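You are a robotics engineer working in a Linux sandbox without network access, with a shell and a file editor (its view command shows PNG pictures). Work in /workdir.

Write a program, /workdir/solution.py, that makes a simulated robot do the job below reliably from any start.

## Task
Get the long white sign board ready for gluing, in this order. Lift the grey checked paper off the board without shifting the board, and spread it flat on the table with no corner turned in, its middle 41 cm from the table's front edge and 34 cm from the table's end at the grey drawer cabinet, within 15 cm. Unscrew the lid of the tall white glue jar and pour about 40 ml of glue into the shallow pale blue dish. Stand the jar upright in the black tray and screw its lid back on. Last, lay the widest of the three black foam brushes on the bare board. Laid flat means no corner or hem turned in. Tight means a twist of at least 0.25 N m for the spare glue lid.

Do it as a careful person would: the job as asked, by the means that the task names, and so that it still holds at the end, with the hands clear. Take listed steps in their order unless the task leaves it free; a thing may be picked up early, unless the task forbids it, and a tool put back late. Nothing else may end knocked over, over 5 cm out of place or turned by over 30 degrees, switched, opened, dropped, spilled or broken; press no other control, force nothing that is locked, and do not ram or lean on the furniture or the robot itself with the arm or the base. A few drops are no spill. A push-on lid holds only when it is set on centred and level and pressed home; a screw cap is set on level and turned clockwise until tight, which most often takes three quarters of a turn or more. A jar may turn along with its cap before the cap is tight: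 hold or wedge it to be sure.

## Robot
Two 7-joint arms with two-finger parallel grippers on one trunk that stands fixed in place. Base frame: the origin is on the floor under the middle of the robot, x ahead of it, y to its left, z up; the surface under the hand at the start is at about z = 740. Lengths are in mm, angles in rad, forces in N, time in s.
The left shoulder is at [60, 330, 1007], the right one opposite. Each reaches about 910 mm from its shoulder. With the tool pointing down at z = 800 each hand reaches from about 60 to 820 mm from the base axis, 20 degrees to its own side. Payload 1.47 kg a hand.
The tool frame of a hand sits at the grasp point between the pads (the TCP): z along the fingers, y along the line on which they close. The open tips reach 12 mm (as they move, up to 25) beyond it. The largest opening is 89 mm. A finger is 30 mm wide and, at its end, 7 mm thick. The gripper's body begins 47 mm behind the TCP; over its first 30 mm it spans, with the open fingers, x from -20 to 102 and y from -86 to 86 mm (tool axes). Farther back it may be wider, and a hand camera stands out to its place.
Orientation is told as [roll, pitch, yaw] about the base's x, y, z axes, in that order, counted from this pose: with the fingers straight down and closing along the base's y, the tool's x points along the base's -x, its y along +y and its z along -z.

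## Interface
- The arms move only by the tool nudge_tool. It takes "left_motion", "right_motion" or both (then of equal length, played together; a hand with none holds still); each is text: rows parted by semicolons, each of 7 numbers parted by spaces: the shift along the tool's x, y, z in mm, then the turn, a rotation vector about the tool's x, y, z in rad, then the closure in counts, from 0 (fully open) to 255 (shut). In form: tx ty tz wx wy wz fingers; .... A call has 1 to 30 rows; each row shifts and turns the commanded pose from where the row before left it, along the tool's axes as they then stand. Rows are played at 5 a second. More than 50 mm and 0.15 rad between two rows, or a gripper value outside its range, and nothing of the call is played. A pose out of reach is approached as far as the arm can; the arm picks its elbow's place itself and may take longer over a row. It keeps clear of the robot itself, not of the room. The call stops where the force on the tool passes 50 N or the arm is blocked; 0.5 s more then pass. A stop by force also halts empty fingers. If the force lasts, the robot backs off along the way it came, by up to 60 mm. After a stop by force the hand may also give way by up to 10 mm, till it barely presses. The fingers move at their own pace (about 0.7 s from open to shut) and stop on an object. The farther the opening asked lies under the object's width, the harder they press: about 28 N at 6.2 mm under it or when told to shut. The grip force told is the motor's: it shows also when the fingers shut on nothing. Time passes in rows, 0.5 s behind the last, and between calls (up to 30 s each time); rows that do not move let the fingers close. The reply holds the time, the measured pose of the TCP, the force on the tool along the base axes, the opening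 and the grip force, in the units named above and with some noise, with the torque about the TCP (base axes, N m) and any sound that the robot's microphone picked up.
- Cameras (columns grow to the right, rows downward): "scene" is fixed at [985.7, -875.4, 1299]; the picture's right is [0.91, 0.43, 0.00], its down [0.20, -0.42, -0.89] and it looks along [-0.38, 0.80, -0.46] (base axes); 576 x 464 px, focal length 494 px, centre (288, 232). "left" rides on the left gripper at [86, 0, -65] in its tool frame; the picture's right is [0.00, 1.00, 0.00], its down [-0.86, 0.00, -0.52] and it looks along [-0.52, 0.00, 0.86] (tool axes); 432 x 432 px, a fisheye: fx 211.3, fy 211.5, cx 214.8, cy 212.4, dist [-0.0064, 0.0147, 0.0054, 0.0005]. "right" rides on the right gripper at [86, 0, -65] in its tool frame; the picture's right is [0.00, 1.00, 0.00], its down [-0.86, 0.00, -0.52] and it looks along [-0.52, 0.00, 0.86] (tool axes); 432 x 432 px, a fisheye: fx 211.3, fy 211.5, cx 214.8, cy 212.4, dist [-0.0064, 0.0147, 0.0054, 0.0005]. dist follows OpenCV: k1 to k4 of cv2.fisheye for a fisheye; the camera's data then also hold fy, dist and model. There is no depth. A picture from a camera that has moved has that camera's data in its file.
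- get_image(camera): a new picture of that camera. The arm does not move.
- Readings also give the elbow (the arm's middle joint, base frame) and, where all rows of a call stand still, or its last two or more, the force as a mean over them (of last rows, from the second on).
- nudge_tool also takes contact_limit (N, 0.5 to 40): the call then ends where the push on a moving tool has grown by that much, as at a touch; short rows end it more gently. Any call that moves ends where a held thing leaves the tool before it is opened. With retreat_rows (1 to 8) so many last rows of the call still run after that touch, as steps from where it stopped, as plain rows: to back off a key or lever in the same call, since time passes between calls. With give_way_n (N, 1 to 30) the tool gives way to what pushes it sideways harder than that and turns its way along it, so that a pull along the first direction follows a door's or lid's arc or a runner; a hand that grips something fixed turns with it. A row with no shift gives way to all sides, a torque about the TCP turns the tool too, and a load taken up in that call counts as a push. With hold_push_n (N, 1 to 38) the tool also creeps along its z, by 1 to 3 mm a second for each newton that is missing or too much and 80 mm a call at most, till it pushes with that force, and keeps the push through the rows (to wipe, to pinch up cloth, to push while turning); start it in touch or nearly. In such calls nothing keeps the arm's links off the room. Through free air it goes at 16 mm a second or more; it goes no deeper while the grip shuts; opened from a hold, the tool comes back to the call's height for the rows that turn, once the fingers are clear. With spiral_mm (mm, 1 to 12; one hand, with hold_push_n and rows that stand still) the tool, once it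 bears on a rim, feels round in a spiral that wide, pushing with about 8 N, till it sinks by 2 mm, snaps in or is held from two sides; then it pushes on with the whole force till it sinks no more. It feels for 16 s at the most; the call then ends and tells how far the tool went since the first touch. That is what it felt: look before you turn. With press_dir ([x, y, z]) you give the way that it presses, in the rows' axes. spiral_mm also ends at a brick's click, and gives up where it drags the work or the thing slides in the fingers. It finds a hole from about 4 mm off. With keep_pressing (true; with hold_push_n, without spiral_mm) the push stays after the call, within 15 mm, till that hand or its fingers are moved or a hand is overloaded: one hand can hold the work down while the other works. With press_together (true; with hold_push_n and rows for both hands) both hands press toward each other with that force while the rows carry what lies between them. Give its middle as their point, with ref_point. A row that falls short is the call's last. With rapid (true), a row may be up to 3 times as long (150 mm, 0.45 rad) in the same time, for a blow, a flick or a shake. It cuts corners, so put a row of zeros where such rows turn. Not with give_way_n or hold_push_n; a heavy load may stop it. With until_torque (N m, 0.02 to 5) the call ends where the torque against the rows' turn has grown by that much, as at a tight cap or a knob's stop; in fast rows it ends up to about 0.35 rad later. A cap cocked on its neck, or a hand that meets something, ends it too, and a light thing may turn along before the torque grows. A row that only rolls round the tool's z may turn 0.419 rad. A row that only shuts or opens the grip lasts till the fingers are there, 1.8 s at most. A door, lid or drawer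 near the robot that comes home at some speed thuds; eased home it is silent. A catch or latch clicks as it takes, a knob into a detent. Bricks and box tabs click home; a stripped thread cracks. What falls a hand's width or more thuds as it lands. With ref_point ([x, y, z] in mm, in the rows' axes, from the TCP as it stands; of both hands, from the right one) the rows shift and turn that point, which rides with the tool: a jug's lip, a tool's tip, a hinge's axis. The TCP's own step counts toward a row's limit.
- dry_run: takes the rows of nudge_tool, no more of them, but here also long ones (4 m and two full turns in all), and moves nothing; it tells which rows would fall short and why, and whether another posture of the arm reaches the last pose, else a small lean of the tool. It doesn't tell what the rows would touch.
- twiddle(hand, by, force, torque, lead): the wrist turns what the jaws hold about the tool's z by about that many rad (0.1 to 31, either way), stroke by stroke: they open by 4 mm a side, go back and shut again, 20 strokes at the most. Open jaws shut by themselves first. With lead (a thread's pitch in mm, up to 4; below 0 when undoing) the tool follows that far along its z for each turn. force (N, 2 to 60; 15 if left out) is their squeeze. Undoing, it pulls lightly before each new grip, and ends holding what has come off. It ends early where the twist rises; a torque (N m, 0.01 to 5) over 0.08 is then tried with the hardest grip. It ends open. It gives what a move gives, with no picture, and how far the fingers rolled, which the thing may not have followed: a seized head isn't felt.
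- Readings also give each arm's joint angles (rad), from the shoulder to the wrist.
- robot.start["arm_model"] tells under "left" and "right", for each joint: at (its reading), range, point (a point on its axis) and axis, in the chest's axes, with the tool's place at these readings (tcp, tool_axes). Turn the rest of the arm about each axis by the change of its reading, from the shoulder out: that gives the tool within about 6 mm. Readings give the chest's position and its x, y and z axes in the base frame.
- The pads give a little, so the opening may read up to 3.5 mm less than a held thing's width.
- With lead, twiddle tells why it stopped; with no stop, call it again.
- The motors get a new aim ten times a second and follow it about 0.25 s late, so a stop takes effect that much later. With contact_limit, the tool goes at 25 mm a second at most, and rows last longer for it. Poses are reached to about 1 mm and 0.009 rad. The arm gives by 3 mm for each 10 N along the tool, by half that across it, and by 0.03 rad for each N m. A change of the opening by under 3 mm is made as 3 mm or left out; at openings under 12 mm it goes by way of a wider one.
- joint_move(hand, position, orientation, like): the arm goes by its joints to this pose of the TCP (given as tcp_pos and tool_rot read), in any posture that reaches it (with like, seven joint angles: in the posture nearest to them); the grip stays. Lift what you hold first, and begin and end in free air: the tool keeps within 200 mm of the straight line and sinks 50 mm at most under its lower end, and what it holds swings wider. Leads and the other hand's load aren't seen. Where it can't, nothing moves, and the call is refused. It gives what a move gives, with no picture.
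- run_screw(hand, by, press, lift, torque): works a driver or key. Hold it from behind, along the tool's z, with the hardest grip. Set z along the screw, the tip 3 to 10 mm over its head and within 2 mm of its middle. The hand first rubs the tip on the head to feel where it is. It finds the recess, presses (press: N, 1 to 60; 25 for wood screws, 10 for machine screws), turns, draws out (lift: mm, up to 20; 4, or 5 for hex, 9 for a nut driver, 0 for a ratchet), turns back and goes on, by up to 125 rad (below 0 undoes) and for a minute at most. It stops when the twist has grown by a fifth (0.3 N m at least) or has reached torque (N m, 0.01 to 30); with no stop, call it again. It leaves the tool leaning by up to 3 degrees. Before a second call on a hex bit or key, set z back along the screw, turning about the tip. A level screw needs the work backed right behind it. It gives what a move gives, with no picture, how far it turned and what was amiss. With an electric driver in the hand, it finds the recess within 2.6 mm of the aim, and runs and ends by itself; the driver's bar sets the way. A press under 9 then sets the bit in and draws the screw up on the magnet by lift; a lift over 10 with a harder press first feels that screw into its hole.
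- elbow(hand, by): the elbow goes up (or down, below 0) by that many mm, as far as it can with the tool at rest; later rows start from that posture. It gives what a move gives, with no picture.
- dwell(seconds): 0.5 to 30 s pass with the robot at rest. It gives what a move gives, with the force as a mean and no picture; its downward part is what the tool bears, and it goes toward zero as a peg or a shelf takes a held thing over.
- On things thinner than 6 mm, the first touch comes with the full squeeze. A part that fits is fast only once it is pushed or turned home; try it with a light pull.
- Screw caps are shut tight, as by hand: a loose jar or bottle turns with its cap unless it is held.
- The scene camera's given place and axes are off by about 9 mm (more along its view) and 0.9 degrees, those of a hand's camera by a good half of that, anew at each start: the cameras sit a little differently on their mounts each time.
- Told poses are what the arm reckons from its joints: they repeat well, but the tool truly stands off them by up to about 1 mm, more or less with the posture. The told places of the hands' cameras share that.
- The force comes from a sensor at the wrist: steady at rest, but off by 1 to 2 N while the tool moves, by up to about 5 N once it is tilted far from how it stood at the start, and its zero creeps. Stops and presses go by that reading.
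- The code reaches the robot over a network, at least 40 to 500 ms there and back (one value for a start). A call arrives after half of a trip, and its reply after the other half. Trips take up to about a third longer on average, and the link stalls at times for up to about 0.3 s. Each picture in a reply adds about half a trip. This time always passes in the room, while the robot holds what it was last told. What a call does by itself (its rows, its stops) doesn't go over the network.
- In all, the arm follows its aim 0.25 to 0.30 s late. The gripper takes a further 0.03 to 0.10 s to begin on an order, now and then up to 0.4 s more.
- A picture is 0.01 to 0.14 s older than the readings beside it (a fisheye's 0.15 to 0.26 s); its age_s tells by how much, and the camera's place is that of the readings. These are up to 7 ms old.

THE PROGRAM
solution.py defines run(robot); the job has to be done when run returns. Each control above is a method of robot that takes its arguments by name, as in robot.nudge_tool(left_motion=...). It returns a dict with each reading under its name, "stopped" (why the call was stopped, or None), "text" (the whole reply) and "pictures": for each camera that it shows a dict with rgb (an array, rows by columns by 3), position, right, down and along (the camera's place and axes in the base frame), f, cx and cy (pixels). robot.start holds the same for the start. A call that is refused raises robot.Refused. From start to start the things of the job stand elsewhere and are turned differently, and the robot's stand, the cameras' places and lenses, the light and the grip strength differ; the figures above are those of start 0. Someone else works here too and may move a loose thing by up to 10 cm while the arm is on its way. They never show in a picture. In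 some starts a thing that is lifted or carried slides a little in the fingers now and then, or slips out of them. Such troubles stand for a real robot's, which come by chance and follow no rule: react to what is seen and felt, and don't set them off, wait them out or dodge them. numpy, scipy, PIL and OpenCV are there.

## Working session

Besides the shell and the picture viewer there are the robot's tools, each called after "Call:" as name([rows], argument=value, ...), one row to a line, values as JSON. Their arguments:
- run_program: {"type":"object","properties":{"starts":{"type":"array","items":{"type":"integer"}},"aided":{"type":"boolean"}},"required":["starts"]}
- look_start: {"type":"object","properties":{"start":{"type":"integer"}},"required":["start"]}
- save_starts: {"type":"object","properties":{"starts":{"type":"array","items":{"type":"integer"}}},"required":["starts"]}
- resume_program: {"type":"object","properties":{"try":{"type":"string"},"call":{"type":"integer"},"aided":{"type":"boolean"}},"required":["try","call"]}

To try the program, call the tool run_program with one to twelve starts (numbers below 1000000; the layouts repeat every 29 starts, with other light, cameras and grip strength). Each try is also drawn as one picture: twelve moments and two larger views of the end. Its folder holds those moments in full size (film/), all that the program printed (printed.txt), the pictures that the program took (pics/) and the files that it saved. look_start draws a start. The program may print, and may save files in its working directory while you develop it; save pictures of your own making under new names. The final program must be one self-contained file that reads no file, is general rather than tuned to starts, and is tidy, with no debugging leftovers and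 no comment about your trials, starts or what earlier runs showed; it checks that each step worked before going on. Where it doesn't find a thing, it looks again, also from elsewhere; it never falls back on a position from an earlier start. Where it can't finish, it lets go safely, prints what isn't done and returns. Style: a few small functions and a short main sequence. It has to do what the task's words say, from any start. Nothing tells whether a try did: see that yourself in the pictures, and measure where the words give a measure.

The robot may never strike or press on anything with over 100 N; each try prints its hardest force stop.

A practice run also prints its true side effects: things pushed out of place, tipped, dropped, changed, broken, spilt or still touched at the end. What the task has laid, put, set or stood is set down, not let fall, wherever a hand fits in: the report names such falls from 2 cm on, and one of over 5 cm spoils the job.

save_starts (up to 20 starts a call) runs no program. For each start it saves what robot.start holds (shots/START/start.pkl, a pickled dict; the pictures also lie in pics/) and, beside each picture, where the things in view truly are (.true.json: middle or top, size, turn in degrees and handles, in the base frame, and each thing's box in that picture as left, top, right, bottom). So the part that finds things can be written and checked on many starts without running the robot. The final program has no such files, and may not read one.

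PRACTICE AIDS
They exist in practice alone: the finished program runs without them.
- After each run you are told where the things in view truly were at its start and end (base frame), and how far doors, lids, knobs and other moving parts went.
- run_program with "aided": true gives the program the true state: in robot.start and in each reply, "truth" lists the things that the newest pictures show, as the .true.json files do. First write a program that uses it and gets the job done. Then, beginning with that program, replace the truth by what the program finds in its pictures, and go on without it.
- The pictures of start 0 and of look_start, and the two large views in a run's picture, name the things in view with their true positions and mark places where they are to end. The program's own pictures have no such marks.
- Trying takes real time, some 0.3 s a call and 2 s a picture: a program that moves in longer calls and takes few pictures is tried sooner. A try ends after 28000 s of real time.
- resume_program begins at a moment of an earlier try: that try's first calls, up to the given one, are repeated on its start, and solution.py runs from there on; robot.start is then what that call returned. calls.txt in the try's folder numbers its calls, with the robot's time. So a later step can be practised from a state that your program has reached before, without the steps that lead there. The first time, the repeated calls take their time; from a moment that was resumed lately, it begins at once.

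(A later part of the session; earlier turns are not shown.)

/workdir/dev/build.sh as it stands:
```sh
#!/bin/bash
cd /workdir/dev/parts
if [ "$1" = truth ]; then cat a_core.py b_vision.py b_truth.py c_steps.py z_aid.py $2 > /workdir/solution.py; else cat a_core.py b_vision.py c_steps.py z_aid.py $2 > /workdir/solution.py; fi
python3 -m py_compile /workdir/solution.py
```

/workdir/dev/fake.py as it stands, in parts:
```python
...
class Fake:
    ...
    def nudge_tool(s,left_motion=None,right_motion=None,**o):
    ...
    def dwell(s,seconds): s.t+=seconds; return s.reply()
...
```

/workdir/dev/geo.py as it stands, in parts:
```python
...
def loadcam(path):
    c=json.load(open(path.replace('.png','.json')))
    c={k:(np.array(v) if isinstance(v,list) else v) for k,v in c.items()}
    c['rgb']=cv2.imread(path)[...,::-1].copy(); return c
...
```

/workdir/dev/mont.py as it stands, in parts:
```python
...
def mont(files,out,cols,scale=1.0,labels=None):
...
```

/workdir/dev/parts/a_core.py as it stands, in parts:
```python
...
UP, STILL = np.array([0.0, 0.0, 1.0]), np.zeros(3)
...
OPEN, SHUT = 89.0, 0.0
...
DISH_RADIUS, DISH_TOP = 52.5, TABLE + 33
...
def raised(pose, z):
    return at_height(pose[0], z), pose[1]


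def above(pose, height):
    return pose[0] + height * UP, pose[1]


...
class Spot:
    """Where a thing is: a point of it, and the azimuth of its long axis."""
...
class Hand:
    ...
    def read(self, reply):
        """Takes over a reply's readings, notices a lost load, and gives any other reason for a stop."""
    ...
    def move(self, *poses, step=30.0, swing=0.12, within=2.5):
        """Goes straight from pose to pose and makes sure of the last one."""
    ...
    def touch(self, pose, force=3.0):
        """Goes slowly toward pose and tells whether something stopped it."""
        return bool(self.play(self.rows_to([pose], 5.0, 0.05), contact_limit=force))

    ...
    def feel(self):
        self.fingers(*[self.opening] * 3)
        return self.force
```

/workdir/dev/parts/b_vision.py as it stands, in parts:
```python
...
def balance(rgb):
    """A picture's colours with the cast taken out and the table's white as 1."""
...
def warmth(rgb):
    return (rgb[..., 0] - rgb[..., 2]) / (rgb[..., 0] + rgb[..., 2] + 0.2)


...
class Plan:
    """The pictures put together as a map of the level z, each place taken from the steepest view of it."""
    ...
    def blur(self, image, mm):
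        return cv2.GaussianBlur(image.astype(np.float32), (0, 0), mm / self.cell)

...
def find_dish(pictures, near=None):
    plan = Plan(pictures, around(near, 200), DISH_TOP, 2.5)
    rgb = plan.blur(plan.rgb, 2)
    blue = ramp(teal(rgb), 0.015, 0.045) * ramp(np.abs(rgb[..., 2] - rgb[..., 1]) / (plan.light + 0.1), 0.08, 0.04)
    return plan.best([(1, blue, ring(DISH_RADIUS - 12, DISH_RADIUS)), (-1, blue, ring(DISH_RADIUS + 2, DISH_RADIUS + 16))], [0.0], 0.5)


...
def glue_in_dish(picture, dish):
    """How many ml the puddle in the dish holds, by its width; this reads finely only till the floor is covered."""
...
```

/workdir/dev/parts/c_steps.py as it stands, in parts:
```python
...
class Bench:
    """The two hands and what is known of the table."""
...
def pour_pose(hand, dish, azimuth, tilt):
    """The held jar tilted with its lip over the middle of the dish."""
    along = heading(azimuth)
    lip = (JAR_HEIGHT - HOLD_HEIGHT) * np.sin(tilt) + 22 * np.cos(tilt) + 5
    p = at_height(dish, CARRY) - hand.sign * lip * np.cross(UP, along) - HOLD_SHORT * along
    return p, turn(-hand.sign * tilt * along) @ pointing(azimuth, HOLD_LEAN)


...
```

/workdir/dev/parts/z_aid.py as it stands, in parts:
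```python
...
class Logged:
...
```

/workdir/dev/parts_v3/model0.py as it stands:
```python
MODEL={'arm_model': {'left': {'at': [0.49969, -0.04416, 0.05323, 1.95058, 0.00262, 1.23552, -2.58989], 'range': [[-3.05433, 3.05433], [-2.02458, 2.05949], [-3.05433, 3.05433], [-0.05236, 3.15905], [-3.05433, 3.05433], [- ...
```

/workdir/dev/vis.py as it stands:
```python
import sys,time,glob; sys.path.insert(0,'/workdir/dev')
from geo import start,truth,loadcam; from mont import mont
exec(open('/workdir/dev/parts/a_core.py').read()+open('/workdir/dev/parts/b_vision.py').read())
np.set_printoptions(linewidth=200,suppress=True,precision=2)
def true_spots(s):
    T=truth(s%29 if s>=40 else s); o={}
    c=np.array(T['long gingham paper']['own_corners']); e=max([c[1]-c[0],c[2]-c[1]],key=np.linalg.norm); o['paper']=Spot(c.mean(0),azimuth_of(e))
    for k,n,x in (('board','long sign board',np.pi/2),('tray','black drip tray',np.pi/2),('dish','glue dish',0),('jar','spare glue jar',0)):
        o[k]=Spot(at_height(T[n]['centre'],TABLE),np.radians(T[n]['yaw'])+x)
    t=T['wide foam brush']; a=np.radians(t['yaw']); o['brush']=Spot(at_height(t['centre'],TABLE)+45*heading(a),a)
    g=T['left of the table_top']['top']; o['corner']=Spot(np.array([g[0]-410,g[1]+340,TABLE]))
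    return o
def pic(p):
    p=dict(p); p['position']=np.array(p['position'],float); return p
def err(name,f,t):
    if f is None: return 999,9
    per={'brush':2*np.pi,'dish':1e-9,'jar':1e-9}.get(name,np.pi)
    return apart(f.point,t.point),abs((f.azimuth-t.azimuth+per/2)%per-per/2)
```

```bash
cd /workdir; cat > dev/t8.py <<'E'
from vis import *
def show(plan): return np.ascontiguousarray((plan.rgb.clip(0,1.2)*200).astype(np.uint8)[::-1,::-1,::-1])
ims=[];lab=[]
for d,ns in (('029_start40',(105,108,111,115,118,121,125,128)),('029_start45',(107,110,113,117,120,123,127,130,134))):
    for n in ns[-8:]:
        p=loadcam('runs/%s/pics/%03d_right.png'%(d,n)); p['rgb']=balance(p['rgb']); p['in_front']=[]
        dish=find_dish([p],Spot(np.array([480,-60,740.]))).point
        ml=glue_in_dish(p,dish); plan=Plan([p],(dish,75),DISH_TOP-24,0.6); im=show(plan)
        cream=(plan.blur(warmth(plan.rgb),0.7)>0.015)&(plan.light>0.45)
        cs,_=cv2.findContours(np.ascontiguousarray(cream[::-1,::-1]).astype(np.uint8),cv2.RETR_LIST,cv2.CHAIN_APPROX_NONE); cv2.drawContours(im,cs,-1,(0,0,255),1)
        ims.append(im); lab.append('%d %.1f'%(n,ml))
mont(ims,'v/a.png',4,1.2,lab)
E
python3 dev/t8.py; cat dev/jarcurve.py | head -40
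```

```text
import numpy as np
g=np.arange(-28,28,.5)+.25; X,Y,Z=np.meshgrid(g,g,np.arange(0,96,.5)+.25,indexing='ij')
for R,z0,sh,lip in ((26,3,78,17.5),(26.5,2,76,18),(25.5,3,80,17),(26,3,74,17)):
    r=np.interp(Z,[0,sh,84,96],[R,R,20.5,20.5]); ins=(np.hypot(X,Y)<r)&(Z>z0)
    x,z=X[ins],Z[ins]
    print(R,round(ins.sum()/8000),[ (t,round(((z-96)*np.cos(np.radians(t))-(x-lip)*np.sin(np.radians(t))<0).sum()/8000)) for t in (30,40,45,50,55,60,65,69.7,78,84,90,96)])Traceback (most recent call last):
  File "/workdir/dev/t8.py", line 7, in <module>
    dish=find_dish([p],Spot(np.array([480,-60,740.]))).point
         ^^^^^^^^^^^^^^^^^^^^^^^^^^^^^^^^^^^^^^^^^^^^^^^^^^^
AttributeError: 'NoneType' object has no attribute 'point'
```

View /workdir/v/a.png

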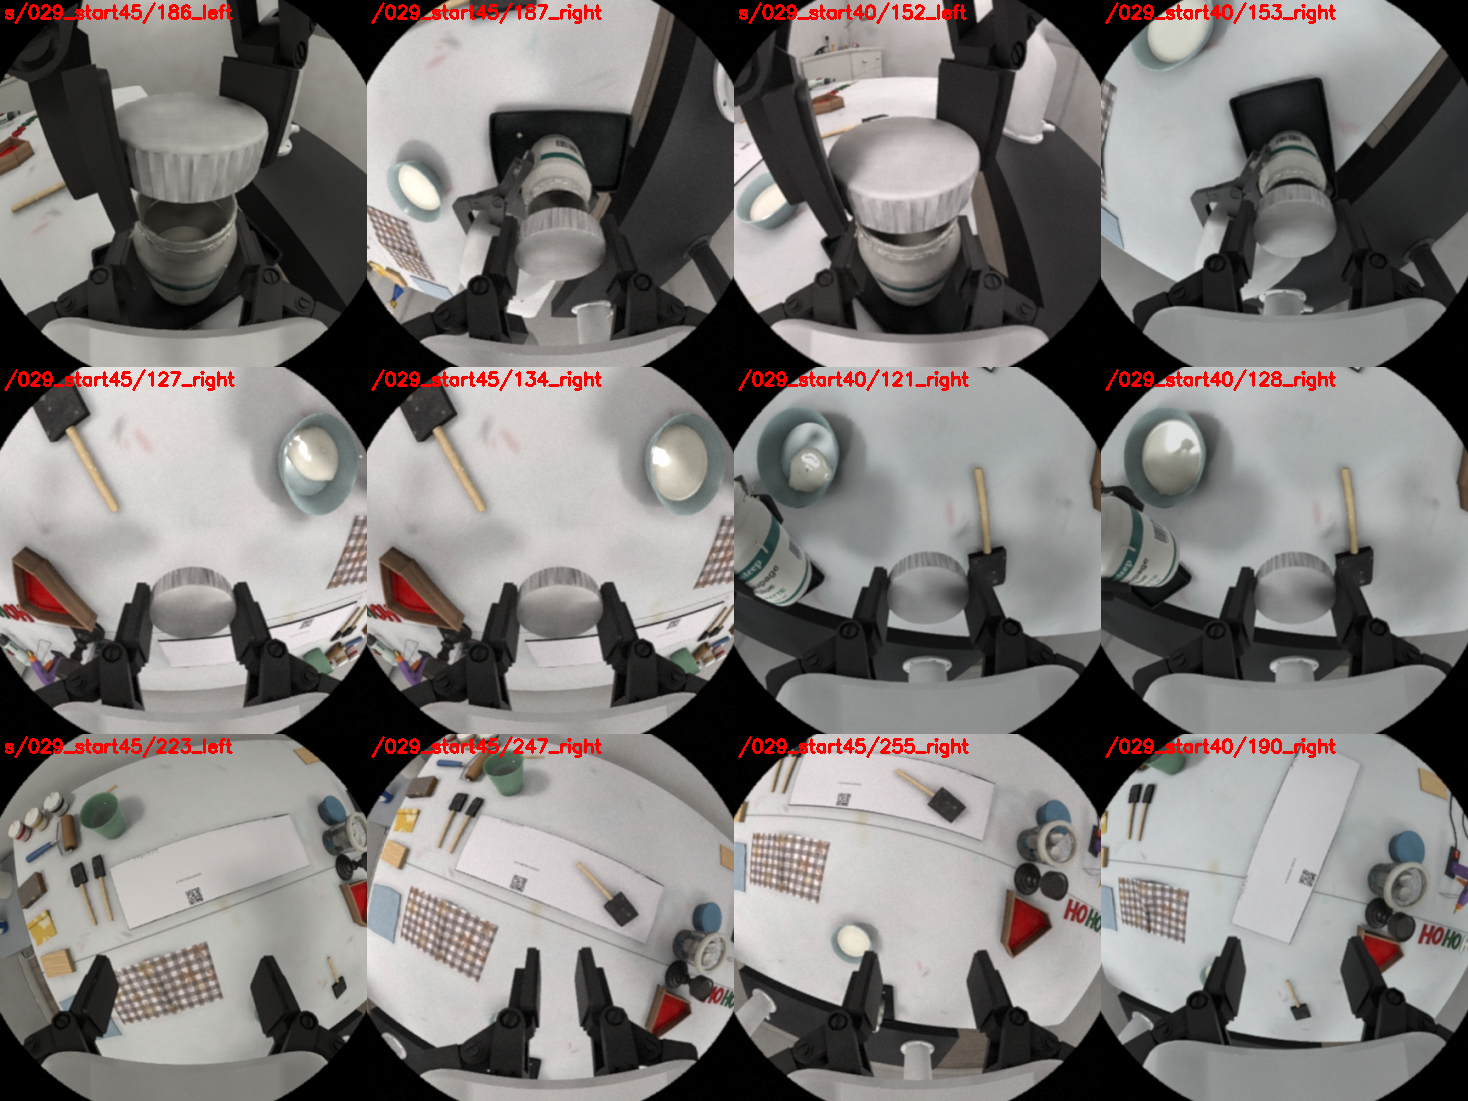

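```bash
cd /workdir; sed -i 's/dish=find_dish(\[p\],Spot(np.array(\[480,-60,740.\]))).point/f=find_dish([p],Spot(np.array([480,-60,740.]))); print(n,round(SCORES[-1],2),end="; "); dish=np.array([480,-60,740.])/' dev/t8.py; python3 dev/t8.py
```

```text
105 0.77; 108 0.75; 111 0.74; 115 0.73; 118 0.7; 121 0.66; 125 0.51; 128 0.5; 110 0.8; 113 0.79; Traceback (most recent call last):
  File "/workdir/dev/t8.py", line 8, in <module>
    ml=glue_in_dish(p,dish); plan=Plan([p],(dish,75),DISH_TOP-24,0.6); im=show(plan)
  File "<string>", line 618, in glue_in_dish
vis.Trouble: the dish is not where it was
```

View /workdir/v/a.png

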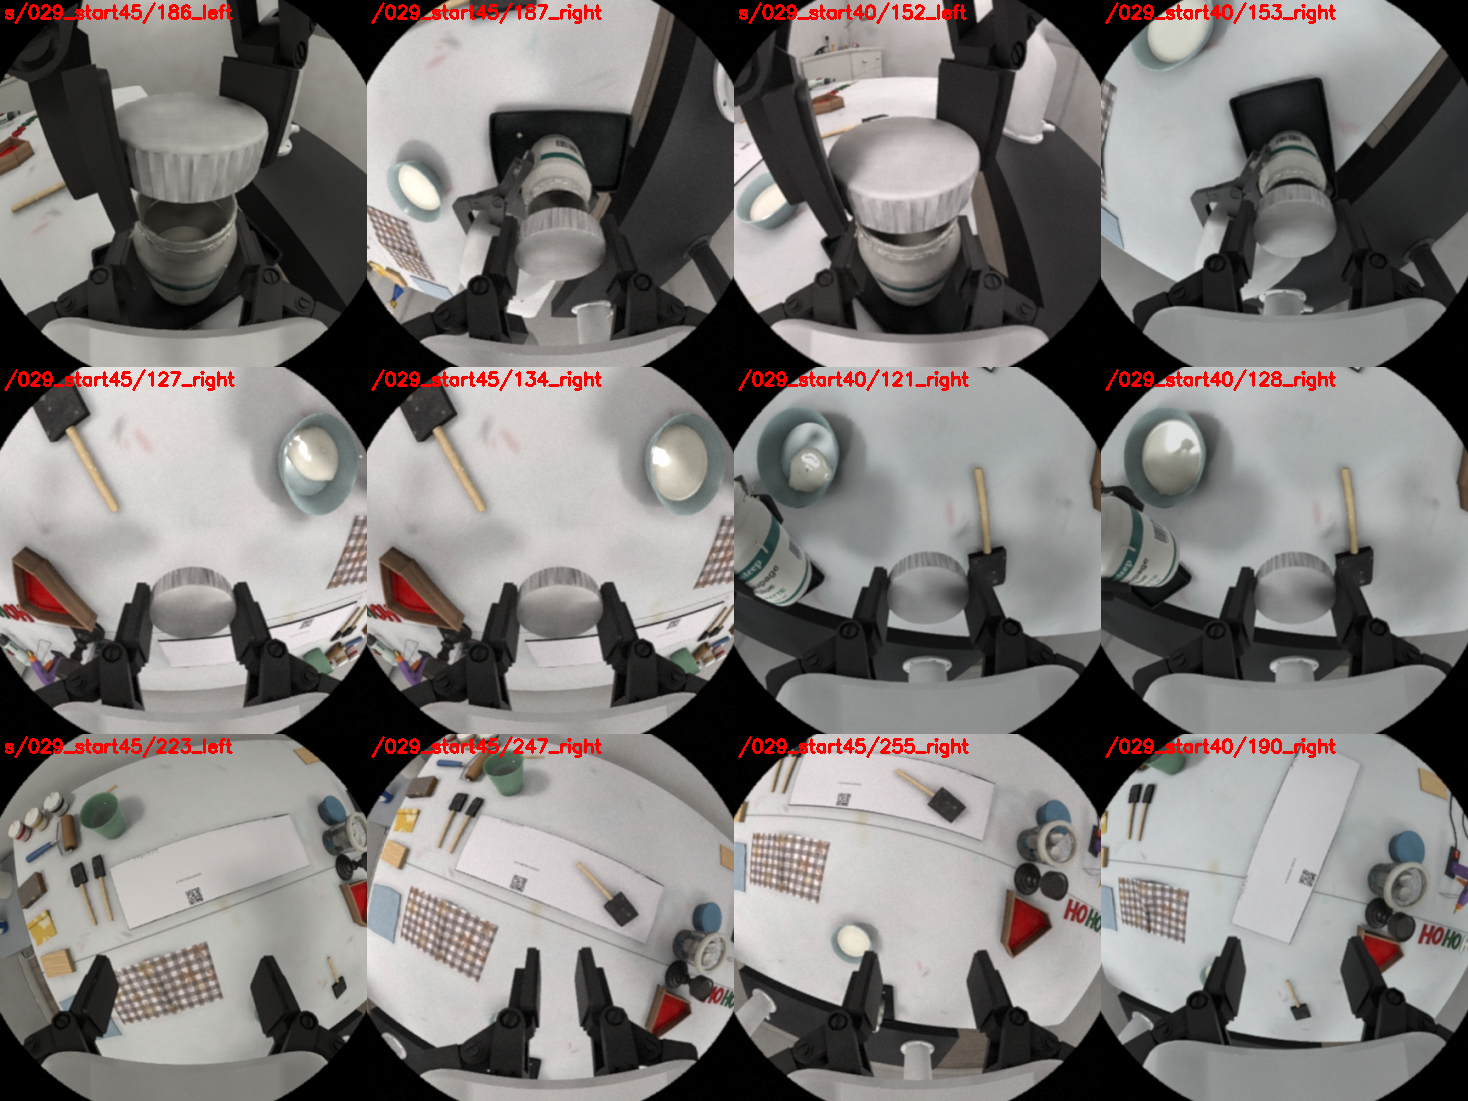

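```bash
cd /workdir; sed -i 's/; dish=np.array(\[480,-60,740.\])/; dish=f.point if n==ns[-8] else dish/' dev/t8.py; python3 dev/t8.py && echo OK
```

```text
105 0.77; 108 0.75; 111 0.74; 115 0.73; 118 0.7; 121 0.66; 125 0.51; 128 0.5; 110 0.8; 113 0.79; 117 0.79; 120 0.79; 123 0.67; 127 0.65; 130 0.49; 134 0.49; OK
```

View /workdir/v/a.png

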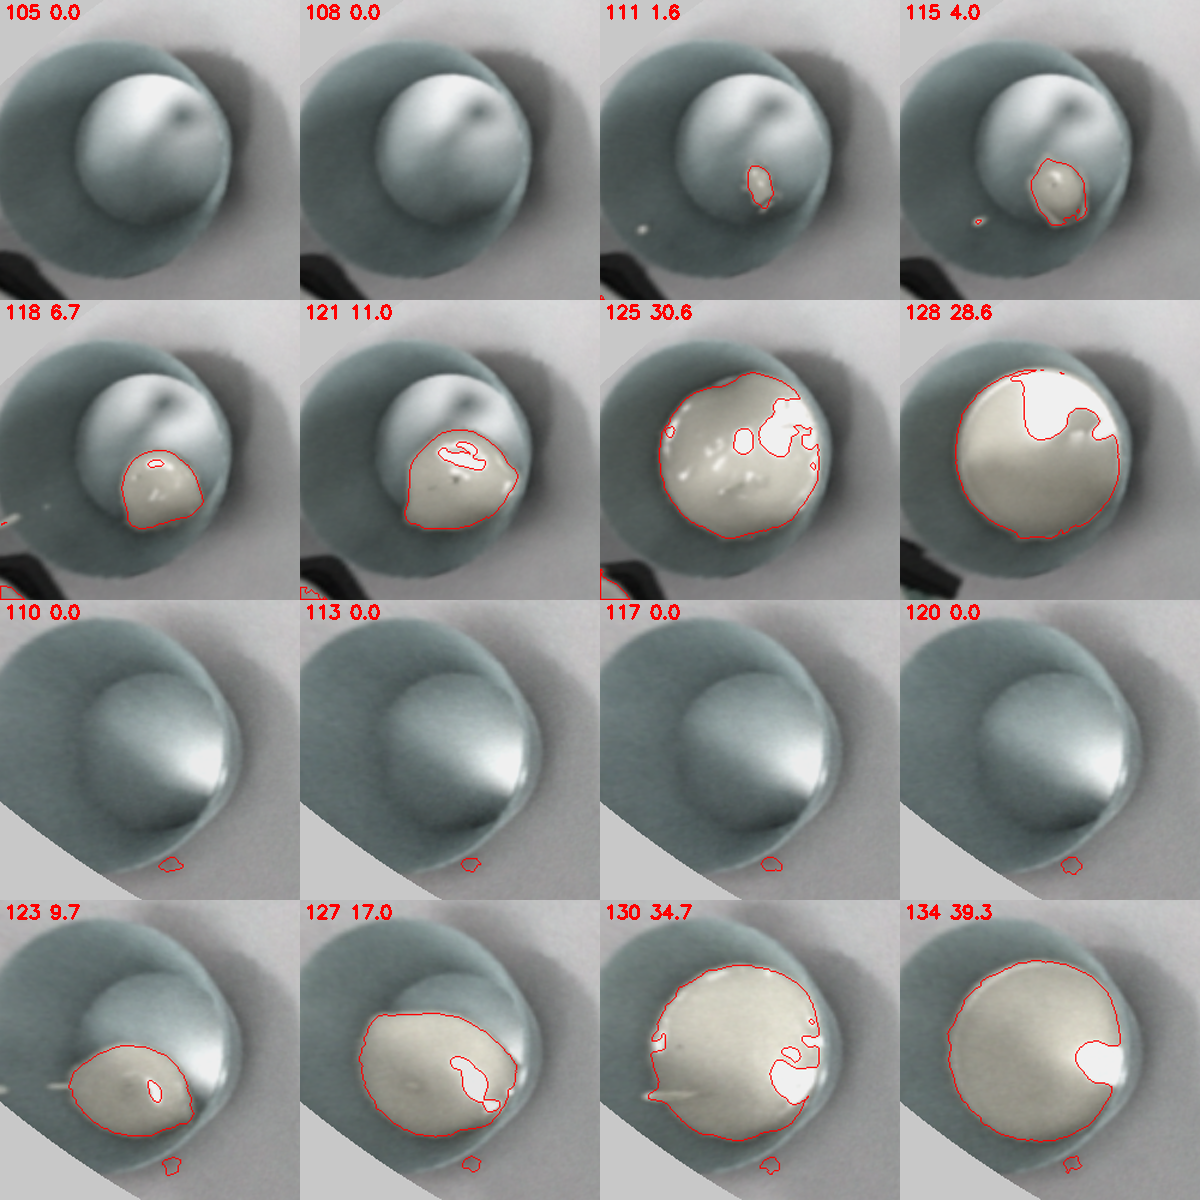

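```bash
cd /workdir; cat > dev/parts/x_curve.py <<'E'

import os
def run(robot):
    k = int(os.path.basename(os.getcwd())[:3]) - 34
    degrees = [60, 63, 67, 71, 76, 82][k]
    robot = Logged(robot); robot.start = {**robot.start, **MODEL, **robot.dwell(seconds=0.5)}
    b = Bench(robot); holder, turner = b.hands; holder.opening = turner.opening = SHUT
    dish = np.array([480., -60, 740]); azimuth = holder.azimuth
    up = holder.rot.T @ UP
    side = dish + [0, 140, 0]
    holder.move(pour_pose(holder, side, azimuth, 0.7), step=15, swing=0.06)
    holder.move(pour_pose(holder, side, azimuth, np.radians(degrees - 6)), swing=0.06)
    holder.move(pour_pose(holder, side, azimuth, np.radians(degrees)), swing=0.06); robot.dwell(seconds=5)
    holder.feel(); t = [t for t in robot.get_image(camera="scene")["truth"] if t["name"] == "spare glue jar"]
    print(degrees, "measured", np.degrees(np.arccos((holder.rot @ up)[2])), t and t[0].get("tilt"))
    holder.move(pour_pose(holder, side, azimuth, 0.7), swing=0.06); robot.dwell(seconds=1)
E
bash dev/build.sh dev "model0.py x_curve.py"
```

```text
(no output)
```

Call:
resume_program(try="029_start40", call=71, aided=true)

```text
start 40: the program ran to its end; ended at 191 s after 9 calls; force stops 0; side effects: spare glue jar tipped; spilled 4 ml or g; spare glue jar is still touched; spare glue jar/cap is still touched; something was spilt; picture: runs/034_start40/film.png
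truly, at the start (base frame, mm): long gingham paper middle [779.0, -177.0, 745.0], its own corners [[659.0, -73.0, 745.0], [626.0, -219.0, 745.0], [899.0, -281.0, 745.0], [932.0, -135.0, 745.0]], 100% lying open; left of the table top [635.0, 170.0, 740.0], turned -90.0 degrees; spare glue jar middle [440.0, -385.0, 788.0], turned -48.0 degrees; glue dish middle [480.0, -60.0, 757.0], turned -90.0 degrees; black drip tray top [289.0, -6.0, 743.0], turned -131.0 degrees; wide foam brush middle [464.0, -270.0, 746.0], turned -150.0 degrees; long sign board middle [865.0, -192.0, 742.0], turned -99.0 degrees; spare glue lid middle [440.0, -385.0, 832.0], turned -48.0 degrees; wide foam brush head middle [395.0, -309.0, 747.0]; black drip tray middle [288.0, -5.0, 748.0], turned -131.0 degrees; house-shaped wooden box middle [643.0, -439.0, 758.0], turned -130.0 degrees; red house plaque middle [639.0, -443.0, 749.0], turned -130.0 degrees
truly, at the end (base frame, mm): long gingham paper middle [630.0, 177.0, 745.0], its own corners [[702.0, 314.0, 740.0], [552.0, 306.0, 740.0], [550.0, 49.0, 740.0], [699.0, 39.0, 741.0]], 97% lying open; left of the table top [635.0, 170.0, 740.0], turned -90.0 degrees; spare glue jar middle [429.0, 66.0, 844.0], turned -54.0 degrees; glue dish middle [480.0, -60.0, 757.0], turned -90.0 degrees; black drip tray top [289.0, -6.0, 743.0], turned -131.0 degrees; wide foam brush middle [464.0, -270.0, 746.0], turned -150.0 degrees; long sign board middle [865.0, -192.0, 742.0], turned -99.0 degrees; spare glue lid middle [431.0, -207.0, 850.0], turned 17.0 degrees; wide foam brush head middle [395.0, -309.0, 747.0]; black drip tray middle [288.0, -5.0, 748.0], turned -131.0 degrees; house-shaped wooden box middle [643.0, -439.0, 758.0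], turned -130.0 degrees; red house plaque middle [639.0, -443.0, 749.0], turned -130.0 degrees; black candle holder middle [737.0, -430.0, 799.0], turned -90.0 degrees; blue rag middle [589.0, 416.0, 743.0], its own corners [[507.0, 486.0, 743.0], [519.0, 339.0, 743.0], [665.0, 347.0, 746.0], [654.0, 494.0, 743.0]], 100% lying open; round foam dauber head middle [802.0, -422.0, 804.0]; short foam dauber head middle [817.0, -392.0, 793.0]
60 measured 59.86640409705863 60
```

Call:
resume_program(try="029_start40", call=71, aided=true)

```text
start 40: the program ran to its end; ended at 191 s after 9 calls; force stops 0; side effects: spare glue jar tipped; spilled 10 ml or g; spare glue jar is still touched; spare glue jar/cap is still touched; something was spilt; picture: runs/035_start40/film.png
truly, at the start (base frame, mm): long gingham paper middle [779.0, -177.0, 745.0], its own corners [[659.0, -73.0, 745.0], [626.0, -219.0, 745.0], [899.0, -281.0, 745.0], [932.0, -135.0, 745.0]], 100% lying open; left of the table top [635.0, 170.0, 740.0], turned -90.0 degrees; spare glue jar middle [440.0, -385.0, 788.0], turned -48.0 degrees; glue dish middle [480.0, -60.0, 757.0], turned -90.0 degrees; black drip tray top [289.0, -6.0, 743.0], turned -131.0 degrees; wide foam brush middle [464.0, -270.0, 746.0], turned -150.0 degrees; long sign board middle [865.0, -192.0, 742.0], turned -99.0 degrees; spare glue lid middle [440.0, -385.0, 832.0], turned -48.0 degrees; wide foam brush head middle [395.0, -309.0, 747.0]; black drip tray middle [288.0, -5.0, 748.0], turned -131.0 degrees; house-shaped wooden box middle [643.0, -439.0, 758.0], turned -130.0 degrees; red house plaque middle [639.0, -443.0, 749.0], turned -130.0 degrees
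truly, at the end (base frame, mm): long gingham paper middle [630.0, 177.0, 745.0], its own corners [[702.0, 314.0, 740.0], [552.0, 306.0, 740.0], [550.0, 49.0, 740.0], [699.0, 39.0, 741.0]], 97% lying open; left of the table top [635.0, 170.0, 740.0], turned -90.0 degrees; spare glue jar middle [429.0, 66.0, 844.0], turned -54.0 degrees; glue dish middle [480.0, -60.0, 757.0], turned -90.0 degrees; black drip tray top [289.0, -6.0, 743.0], turned -131.0 degrees; wide foam brush middle [464.0, -270.0, 746.0], turned -150.0 degrees; long sign board middle [865.0, -192.0, 742.0], turned -99.0 degrees; spare glue lid middle [431.0, -207.0, 850.0], turned 17.0 degrees; wide foam brush head middle [395.0, -309.0, 747.0]; black drip tray middle [288.0, -5.0, 748.0], turned -131.0 degrees; house-shaped wooden box middle [643.0, -439.0, 758.0], turned -130.0 degrees; red house plaque middle [639.0, -443.0, 749.0], turned -130.0 degrees; black candle holder middle [737.0, -430.0, 799.0], turned -90.0 degrees; blue rag middle [589.0, 416.0, 743.0], its own corners [[507.0, 486.0, 743.0], [519.0, 339.0, 743.0], [665.0, 347.0, 746.0], [654.0, 494.0, 743.0]], 100% lying open; round foam dauber head middle [802.0, -422.0, 804.0]; short foam dauber head middle [817.0, -392.0, 793.0]
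63 measured 62.72838907029131 63
```

Call:
resume_program(try="029_start40", call=71, aided=true)

```text
start 40: the program ran to its end; ended at 191 s after 9 calls; force stops 0; side effects: spare glue jar tipped; spilled 23 ml or g; spare glue jar is still touched; spare glue jar/cap is still touched; something was spilt; picture: runs/036_start40/film.png
truly, at the start (base frame, mm): long gingham paper middle [779.0, -177.0, 745.0], its own corners [[659.0, -73.0, 745.0], [626.0, -219.0, 745.0], [899.0, -281.0, 745.0], [932.0, -135.0, 745.0]], 100% lying open; left of the table top [635.0, 170.0, 740.0], turned -90.0 degrees; spare glue jar middle [440.0, -385.0, 788.0], turned -48.0 degrees; glue dish middle [480.0, -60.0, 757.0], turned -90.0 degrees; black drip tray top [289.0, -6.0, 743.0], turned -131.0 degrees; wide foam brush middle [464.0, -270.0, 746.0], turned -150.0 degrees; long sign board middle [865.0, -192.0, 742.0], turned -99.0 degrees; spare glue lid middle [440.0, -385.0, 832.0], turned -48.0 degrees; wide foam brush head middle [395.0, -309.0, 747.0]; black drip tray middle [288.0, -5.0, 748.0], turned -131.0 degrees; house-shaped wooden box middle [643.0, -439.0, 758.0], turned -130.0 degrees; red house plaque middle [639.0, -443.0, 749.0], turned -130.0 degrees
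truly, at the end (base frame, mm): long gingham paper middle [630.0, 177.0, 745.0], its own corners [[702.0, 314.0, 740.0], [552.0, 306.0, 740.0], [550.0, 49.0, 740.0], [699.0, 39.0, 741.0]], 97% lying open; left of the table top [635.0, 170.0, 740.0], turned -90.0 degrees; spare glue jar middle [429.0, 66.0, 844.0], turned -54.0 degrees; glue dish middle [480.0, -60.0, 757.0], turned -90.0 degrees; black drip tray top [289.0, -6.0, 743.0], turned -131.0 degrees; wide foam brush middle [464.0, -270.0, 746.0], turned -150.0 degrees; long sign board middle [865.0, -192.0, 742.0], turned -99.0 degrees; spare glue lid middle [431.0, -207.0, 850.0], turned 17.0 degrees; wide foam brush head middle [395.0, -309.0, 747.0]; black drip tray middle [288.0, -5.0, 748.0], turned -131.0 degrees; house-shaped wooden box middle [643.0, -439.0, 758.0], turned -130.0 degrees; red house plaque middle [639.0, -443.0, 749.0], turned -130.0 degrees; black candle holder middle [737.0, -430.0, 799.0], turned -90.0 degrees; blue rag middle [589.0, 416.0, 743.0], its own corners [[507.0, 486.0, 743.0], [519.0, 339.0, 743.0], [665.0, 347.0, 746.0], [654.0, 494.0, 743.0]], 100% lying open; round foam dauber head middle [802.0, -422.0, 804.0]; short foam dauber head middle [817.0, -392.0, 793.0]
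67 measured 66.97352702611667 67
```

Call:
resume_program(try="029_start40", call=71, aided=true)

```text
start 40: the program ran to its end; ended at 192 s after 9 calls; force stops 0; side effects: spare glue jar tipped; spilled 37 ml or g; spare glue jar is still touched; spare glue jar/cap is still touched; something was spilt; picture: runs/037_start40/film.png
truly, at the start (base frame, mm): long gingham paper middle [779.0, -177.0, 745.0], its own corners [[659.0, -73.0, 745.0], [626.0, -219.0, 745.0], [899.0, -281.0, 745.0], [932.0, -135.0, 745.0]], 100% lying open; left of the table top [635.0, 170.0, 740.0], turned -90.0 degrees; spare glue jar middle [440.0, -385.0, 788.0], turned -48.0 degrees; glue dish middle [480.0, -60.0, 757.0], turned -90.0 degrees; black drip tray top [289.0, -6.0, 743.0], turned -131.0 degrees; wide foam brush middle [464.0, -270.0, 746.0], turned -150.0 degrees; long sign board middle [865.0, -192.0, 742.0], turned -99.0 degrees; spare glue lid middle [440.0, -385.0, 832.0], turned -48.0 degrees; wide foam brush head middle [395.0, -309.0, 747.0]; black drip tray middle [288.0, -5.0, 748.0], turned -131.0 degrees; house-shaped wooden box middle [643.0, -439.0, 758.0], turned -130.0 degrees; red house plaque middle [639.0, -443.0, 749.0], turned -130.0 degrees
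truly, at the end (base frame, mm): long gingham paper middle [630.0, 177.0, 745.0], its own corners [[702.0, 314.0, 740.0], [552.0, 306.0, 740.0], [550.0, 49.0, 740.0], [699.0, 39.0, 741.0]], 97% lying open; left of the table top [635.0, 170.0, 740.0], turned -90.0 degrees; spare glue jar middle [429.0, 67.0, 845.0], turned -54.0 degrees; glue dish middle [480.0, -60.0, 757.0], turned -90.0 degrees; black drip tray top [289.0, -6.0, 743.0], turned -131.0 degrees; wide foam brush middle [464.0, -270.0, 746.0], turned -150.0 degrees; long sign board middle [865.0, -192.0, 742.0], turned -99.0 degrees; spare glue lid middle [431.0, -207.0, 850.0], turned 17.0 degrees; wide foam brush head middle [395.0, -309.0, 747.0]; black drip tray middle [288.0, -5.0, 748.0], turned -131.0 degrees; house-shaped wooden box middle [643.0, -439.0, 758.0], turned -130.0 degrees; red house plaque middle [639.0, -443.0, 749.0], turned -130.0 degrees; black candle holder middle [737.0, -430.0, 799.0], turned -90.0 degrees; blue rag middle [589.0, 416.0, 743.0], its own corners [[507.0, 486.0, 743.0], [519.0, 339.0, 743.0], [665.0, 347.0, 746.0], [654.0, 494.0, 743.0]], 100% lying open; round foam dauber head middle [802.0, -422.0, 804.0]; short foam dauber head middle [817.0, -392.0, 793.0]
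71 measured 70.91404687598049 71
```

Call:
resume_program(try="029_start40", call=71, aided=true)

```text
start 40: the program ran to its end; ended at 192 s after 9 calls; force stops 0; side effects: spare glue jar tipped; spilled 57 ml or g; spare glue jar is still touched; spare glue jar/cap is still touched; something was spilt; picture: runs/038_start40/film.png
truly, at the start (base frame, mm): long gingham paper middle [779.0, -177.0, 745.0], its own corners [[659.0, -73.0, 745.0], [626.0, -219.0, 745.0], [899.0, -281.0, 745.0], [932.0, -135.0, 745.0]], 100% lying open; left of the table top [635.0, 170.0, 740.0], turned -90.0 degrees; spare glue jar middle [440.0, -385.0, 788.0], turned -48.0 degrees; glue dish middle [480.0, -60.0, 757.0], turned -90.0 degrees; black drip tray top [289.0, -6.0, 743.0], turned -131.0 degrees; wide foam brush middle [464.0, -270.0, 746.0], turned -150.0 degrees; long sign board middle [865.0, -192.0, 742.0], turned -99.0 degrees; spare glue lid middle [440.0, -385.0, 832.0], turned -48.0 degrees; wide foam brush head middle [395.0, -309.0, 747.0]; black drip tray middle [288.0, -5.0, 748.0], turned -131.0 degrees; house-shaped wooden box middle [643.0, -439.0, 758.0], turned -130.0 degrees; red house plaque middle [639.0, -443.0, 749.0], turned -130.0 degrees
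truly, at the end (base frame, mm): long gingham paper middle [630.0, 177.0, 745.0], its own corners [[702.0, 314.0, 740.0], [552.0, 306.0, 740.0], [550.0, 49.0, 740.0], [699.0, 39.0, 741.0]], 97% lying open; left of the table top [635.0, 170.0, 740.0], turned -90.0 degrees; spare glue jar middle [429.0, 66.0, 844.0], turned -54.0 degrees; glue dish middle [480.0, -60.0, 757.0], turned -90.0 degrees; black drip tray top [289.0, -6.0, 743.0], turned -131.0 degrees; wide foam brush middle [464.0, -270.0, 746.0], turned -150.0 degrees; long sign board middle [865.0, -192.0, 742.0], turned -99.0 degrees; spare glue lid middle [431.0, -207.0, 850.0], turned 17.0 degrees; wide foam brush head middle [395.0, -309.0, 747.0]; black drip tray middle [288.0, -5.0, 748.0], turned -131.0 degrees; house-shaped wooden box middle [643.0, -439.0, 758.0], turned -130.0 degrees; red house plaque middle [639.0, -443.0, 749.0], turned -130.0 degrees; black candle holder middle [737.0, -430.0, 799.0], turned -90.0 degrees; blue rag middle [589.0, 416.0, 743.0], its own corners [[507.0, 486.0, 743.0], [519.0, 339.0, 743.0], [665.0, 347.0, 746.0], [654.0, 494.0, 743.0]], 100% lying open; round foam dauber head middle [802.0, -422.0, 804.0]; short foam dauber head middle [817.0, -392.0, 793.0]
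76 measured 76.00103601326734 76
```

Call:
resume_program(try="029_start40", call=71, aided=true)

```text
start 40: the program ran to its end; ended at 193 s after 9 calls; force stops 0; side effects: spare glue jar tipped; spilled 76 ml or g; spare glue jar is still touched; spare glue jar/cap is still touched; something was spilt; picture: runs/039_start40/film.png
truly, at the start (base frame, mm): long gingham paper middle [779.0, -177.0, 745.0], its own corners [[659.0, -73.0, 745.0], [626.0, -219.0, 745.0], [899.0, -281.0, 745.0], [932.0, -135.0, 745.0]], 100% lying open; left of the table top [635.0, 170.0, 740.0], turned -90.0 degrees; spare glue jar middle [440.0, -385.0, 788.0], turned -48.0 degrees; glue dish middle [480.0, -60.0, 757.0], turned -90.0 degrees; black drip tray top [289.0, -6.0, 743.0], turned -131.0 degrees; wide foam brush middle [464.0, -270.0, 746.0], turned -150.0 degrees; long sign board middle [865.0, -192.0, 742.0], turned -99.0 degrees; spare glue lid middle [440.0, -385.0, 832.0], turned -48.0 degrees; wide foam brush head middle [395.0, -309.0, 747.0]; black drip tray middle [288.0, -5.0, 748.0], turned -131.0 degrees; house-shaped wooden box middle [643.0, -439.0, 758.0], turned -130.0 degrees; red house plaque middle [639.0, -443.0, 749.0], turned -130.0 degrees
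truly, at the end (base frame, mm): long gingham paper middle [630.0, 177.0, 745.0], its own corners [[702.0, 314.0, 740.0], [552.0, 306.0, 740.0], [550.0, 49.0, 740.0], [699.0, 39.0, 741.0]], 97% lying open; left of the table top [635.0, 170.0, 740.0], turned -90.0 degrees; spare glue jar middle [430.0, 66.0, 844.0], turned -54.0 degrees; glue dish middle [480.0, -60.0, 757.0], turned -90.0 degrees; black drip tray top [289.0, -6.0, 743.0], turned -131.0 degrees; wide foam brush middle [464.0, -270.0, 746.0], turned -150.0 degrees; long sign board middle [865.0, -192.0, 742.0], turned -99.0 degrees; spare glue lid middle [431.0, -207.0, 850.0], turned 17.0 degrees; wide foam brush head middle [395.0, -309.0, 747.0]; black drip tray middle [288.0, -5.0, 748.0], turned -131.0 degrees; house-shaped wooden box middle [643.0, -439.0, 758.0], turned -130.0 degrees; red house plaque middle [639.0, -443.0, 749.0], turned -130.0 degrees; black candle holder middle [737.0, -430.0, 799.0], turned -90.0 degrees; blue rag middle [589.0, 416.0, 743.0], its own corners [[507.0, 486.0, 743.0], [519.0, 339.0, 743.0], [665.0, 347.0, 746.0], [654.0, 494.0, 743.0]], 100% lying open; round foam dauber head middle [802.0, -422.0, 804.0]; short foam dauber head middle [817.0, -392.0, 793.0]
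82 measured 82.17957930898555 82
```

```bash
cd /workdir; cat > dev/parts/x_spiral.py <<'E'

def run(robot):
    robot = Logged(robot); robot.start = {**robot.start, **MODEL, **robot.dwell(seconds=0.5)}
    b = Bench(robot); holder, turner = b.hands; holder.opening = turner.opening = SHUT
    top = turner.pose; seat = above(top, -24)
    def lid():
        T = {t["name"]: t for t in robot.get_image(camera="left")["truth"]}; t = T.get("spare glue lid"); j = T.get("spare glue jar")
        return t and (np.round((np.array(t["centre"]) - turner.p) @ turner.rot), t["centre"], t["tilt"], j and j["centre"])
    for off, width in ((0, 10), (3, 10), (-6, 10), (6, 12), (9, 12), (-9, 12)):
        d = off * top[1][:, 0]
        turner.move((top[0] + d, top[1]), within=0.5)
        turner.touch((seat[0] + d - 10 * UP, top[1]), 3); t0 = robot.now
        print(off, "touch", np.round((turner.p - seat[0]) @ top[1], 1), turner.feel(), turner.moment)
        text = "; ".join(["0 0 0 0 0 0 255"] * 3)
        r = robot.nudge_tool(right_motion=text, hold_push_n=8, spiral_mm=width); turner.read(r)
        print("   spiral %.0fs" % (robot.now - t0), np.round((turner.p - seat[0]) @ top[1], 1), turner.width, lid(), [l for l in r["text"].splitlines() if "spiral" in l or "sank" in l or "felt" in l])
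        turner.move(raised(turner.pose, top[0][2]), step=8)
E
bash dev/build.sh dev "model0.py x_spiral.py"
```

```text
(no output)
```

Call:
resume_program(try="029_start40", call=126, aided=true)

```text
start 40: the program ran to its end; ended at 379 s after 50 calls; force stops 0; side effects: spare glue jar is still touched; spare glue jar/cap is still touched; picture: runs/040_start40/film.png
truly, at the start (base frame, mm): long gingham paper middle [779.0, -177.0, 745.0], its own corners [[659.0, -73.0, 745.0], [626.0, -219.0, 745.0], [899.0, -281.0, 745.0], [932.0, -135.0, 745.0]], 100% lying open; left of the table top [635.0, 170.0, 740.0], turned -90.0 degrees; spare glue jar middle [440.0, -385.0, 788.0], turned -48.0 degrees; glue dish middle [480.0, -60.0, 757.0], turned -90.0 degrees; black drip tray top [289.0, -6.0, 743.0], turned -131.0 degrees; wide foam brush middle [464.0, -270.0, 746.0], turned -150.0 degrees; long sign board middle [865.0, -192.0, 742.0], turned -99.0 degrees; spare glue lid middle [440.0, -385.0, 832.0], turned -48.0 degrees; wide foam brush head middle [395.0, -309.0, 747.0]; black drip tray middle [288.0, -5.0, 748.0], turned -131.0 degrees; house-shaped wooden box middle [643.0, -439.0, 758.0], turned -130.0 degrees; red house plaque middle [639.0, -443.0, 749.0], turned -130.0 degrees
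truly, at the end (base frame, mm): long gingham paper middle [630.0, 177.0, 745.0], its own corners [[702.0, 314.0, 740.0], [552.0, 306.0, 740.0], [550.0, 49.0, 740.0], [699.0, 39.0, 741.0]], 97% lying open; left of the table top [635.0, 170.0, 740.0], turned -90.0 degrees; spare glue jar middle [285.0, -4.0, 792.0], turned -60.0 degrees; glue dish middle [480.0, -60.0, 757.0], turned -90.0 degrees; black drip tray top [289.0, -5.0, 743.0], turned -131.0 degrees; wide foam brush middle [464.0, -270.0, 746.0], turned -150.0 degrees; long sign board middle [865.0, -192.0, 742.0], turned -99.0 degrees; spare glue lid middle [280.0, -1.0, 863.0], turned -53.0 degrees; black drip tray middle [287.0, -4.0, 748.0], turned -131.0 degrees; wide foam brush head middle [395.0, -309.0, 747.0]
0 touch [-0.1  0.8 -0.3] [0.41 0.74 0.95] [-0.15  0.23 -0.01]
   spiral 19s [-0.5 -1.2  0. ] 49.5 (array([-0.,  0., 16.]), [286.0, -2.0, 839.0], 0, [286.0, -2.0, 792.0]) []
3 touch [ 3.1  0.4 -9.2] [-0.1   0.11  0.74] [-0.04  0.05  0.01]
   call 14 nudge_tool STOP stopped in row 3 (right hand): it sank and bears again, or is held from two sides; the commanded pose is now the measured one
   spiral 7s [ 0.1  1.1 -0.2] 49.5 (array([-0.,  0., 16.]), [285.0, -4.0, 839.0], 0, [285.0, -4.0, 792.0]) ['stopped in row 3 (right hand): it sank and bears again, or is held from two sides; the commanded pose is now the measured one']
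-6 touch [-5.7  0.3 -9.1] [0.11 0.46 0.62] [-0.04  0.05  0.  ]
   spiral 18s [-4.4 -4.3 -8.9] 49.5 (array([-0., -0., 16.]), [287.0, 3.0, 848.0], 1, [287.0, -4.0, 792.0]) []
6 touch [ 5.3  0.3 -9.2] [0.04 0.4  0.43] [-0.08  0.02  0.  ]
   call 31 nudge_tool STOP stopped in row 3 (right hand): it sank and bears again, or is held from two sides; the commanded pose is now the measured one
   spiral 11s [ 0.8  1.1 -0.2] 49.5 (array([-1., -0., 16.]), [285.0, -4.0, 839.0], 0, [285.0, -4.0, 792.0]) ['stopped in row 3 (right hand): it sank and bears again, or is held from two sides; the commanded pose is now the measured one']
9 touch [ 9.   0.7 -9.1] [-0.03  0.5   0.52] [-0.05  0.05  0.  ]
   spiral 18s [13.3  4.6 -8.5] 49.5 (array([-0., -0., 16.]), [290.0, -16.0, 847.0], 1, [285.0, -4.0, 792.0]) []
-9 touch [-9.3  0.6 -9.1] [0.03 0.54 0.51] [-0.08  0.04  0.  ]
   spiral 18s [-5.4  4.9 -9. ] 49.5 (array([-1.,  0., 17.]), [278.0, -1.0, 847.0], 1, [285.0, -4.0, 792.0]) []
```

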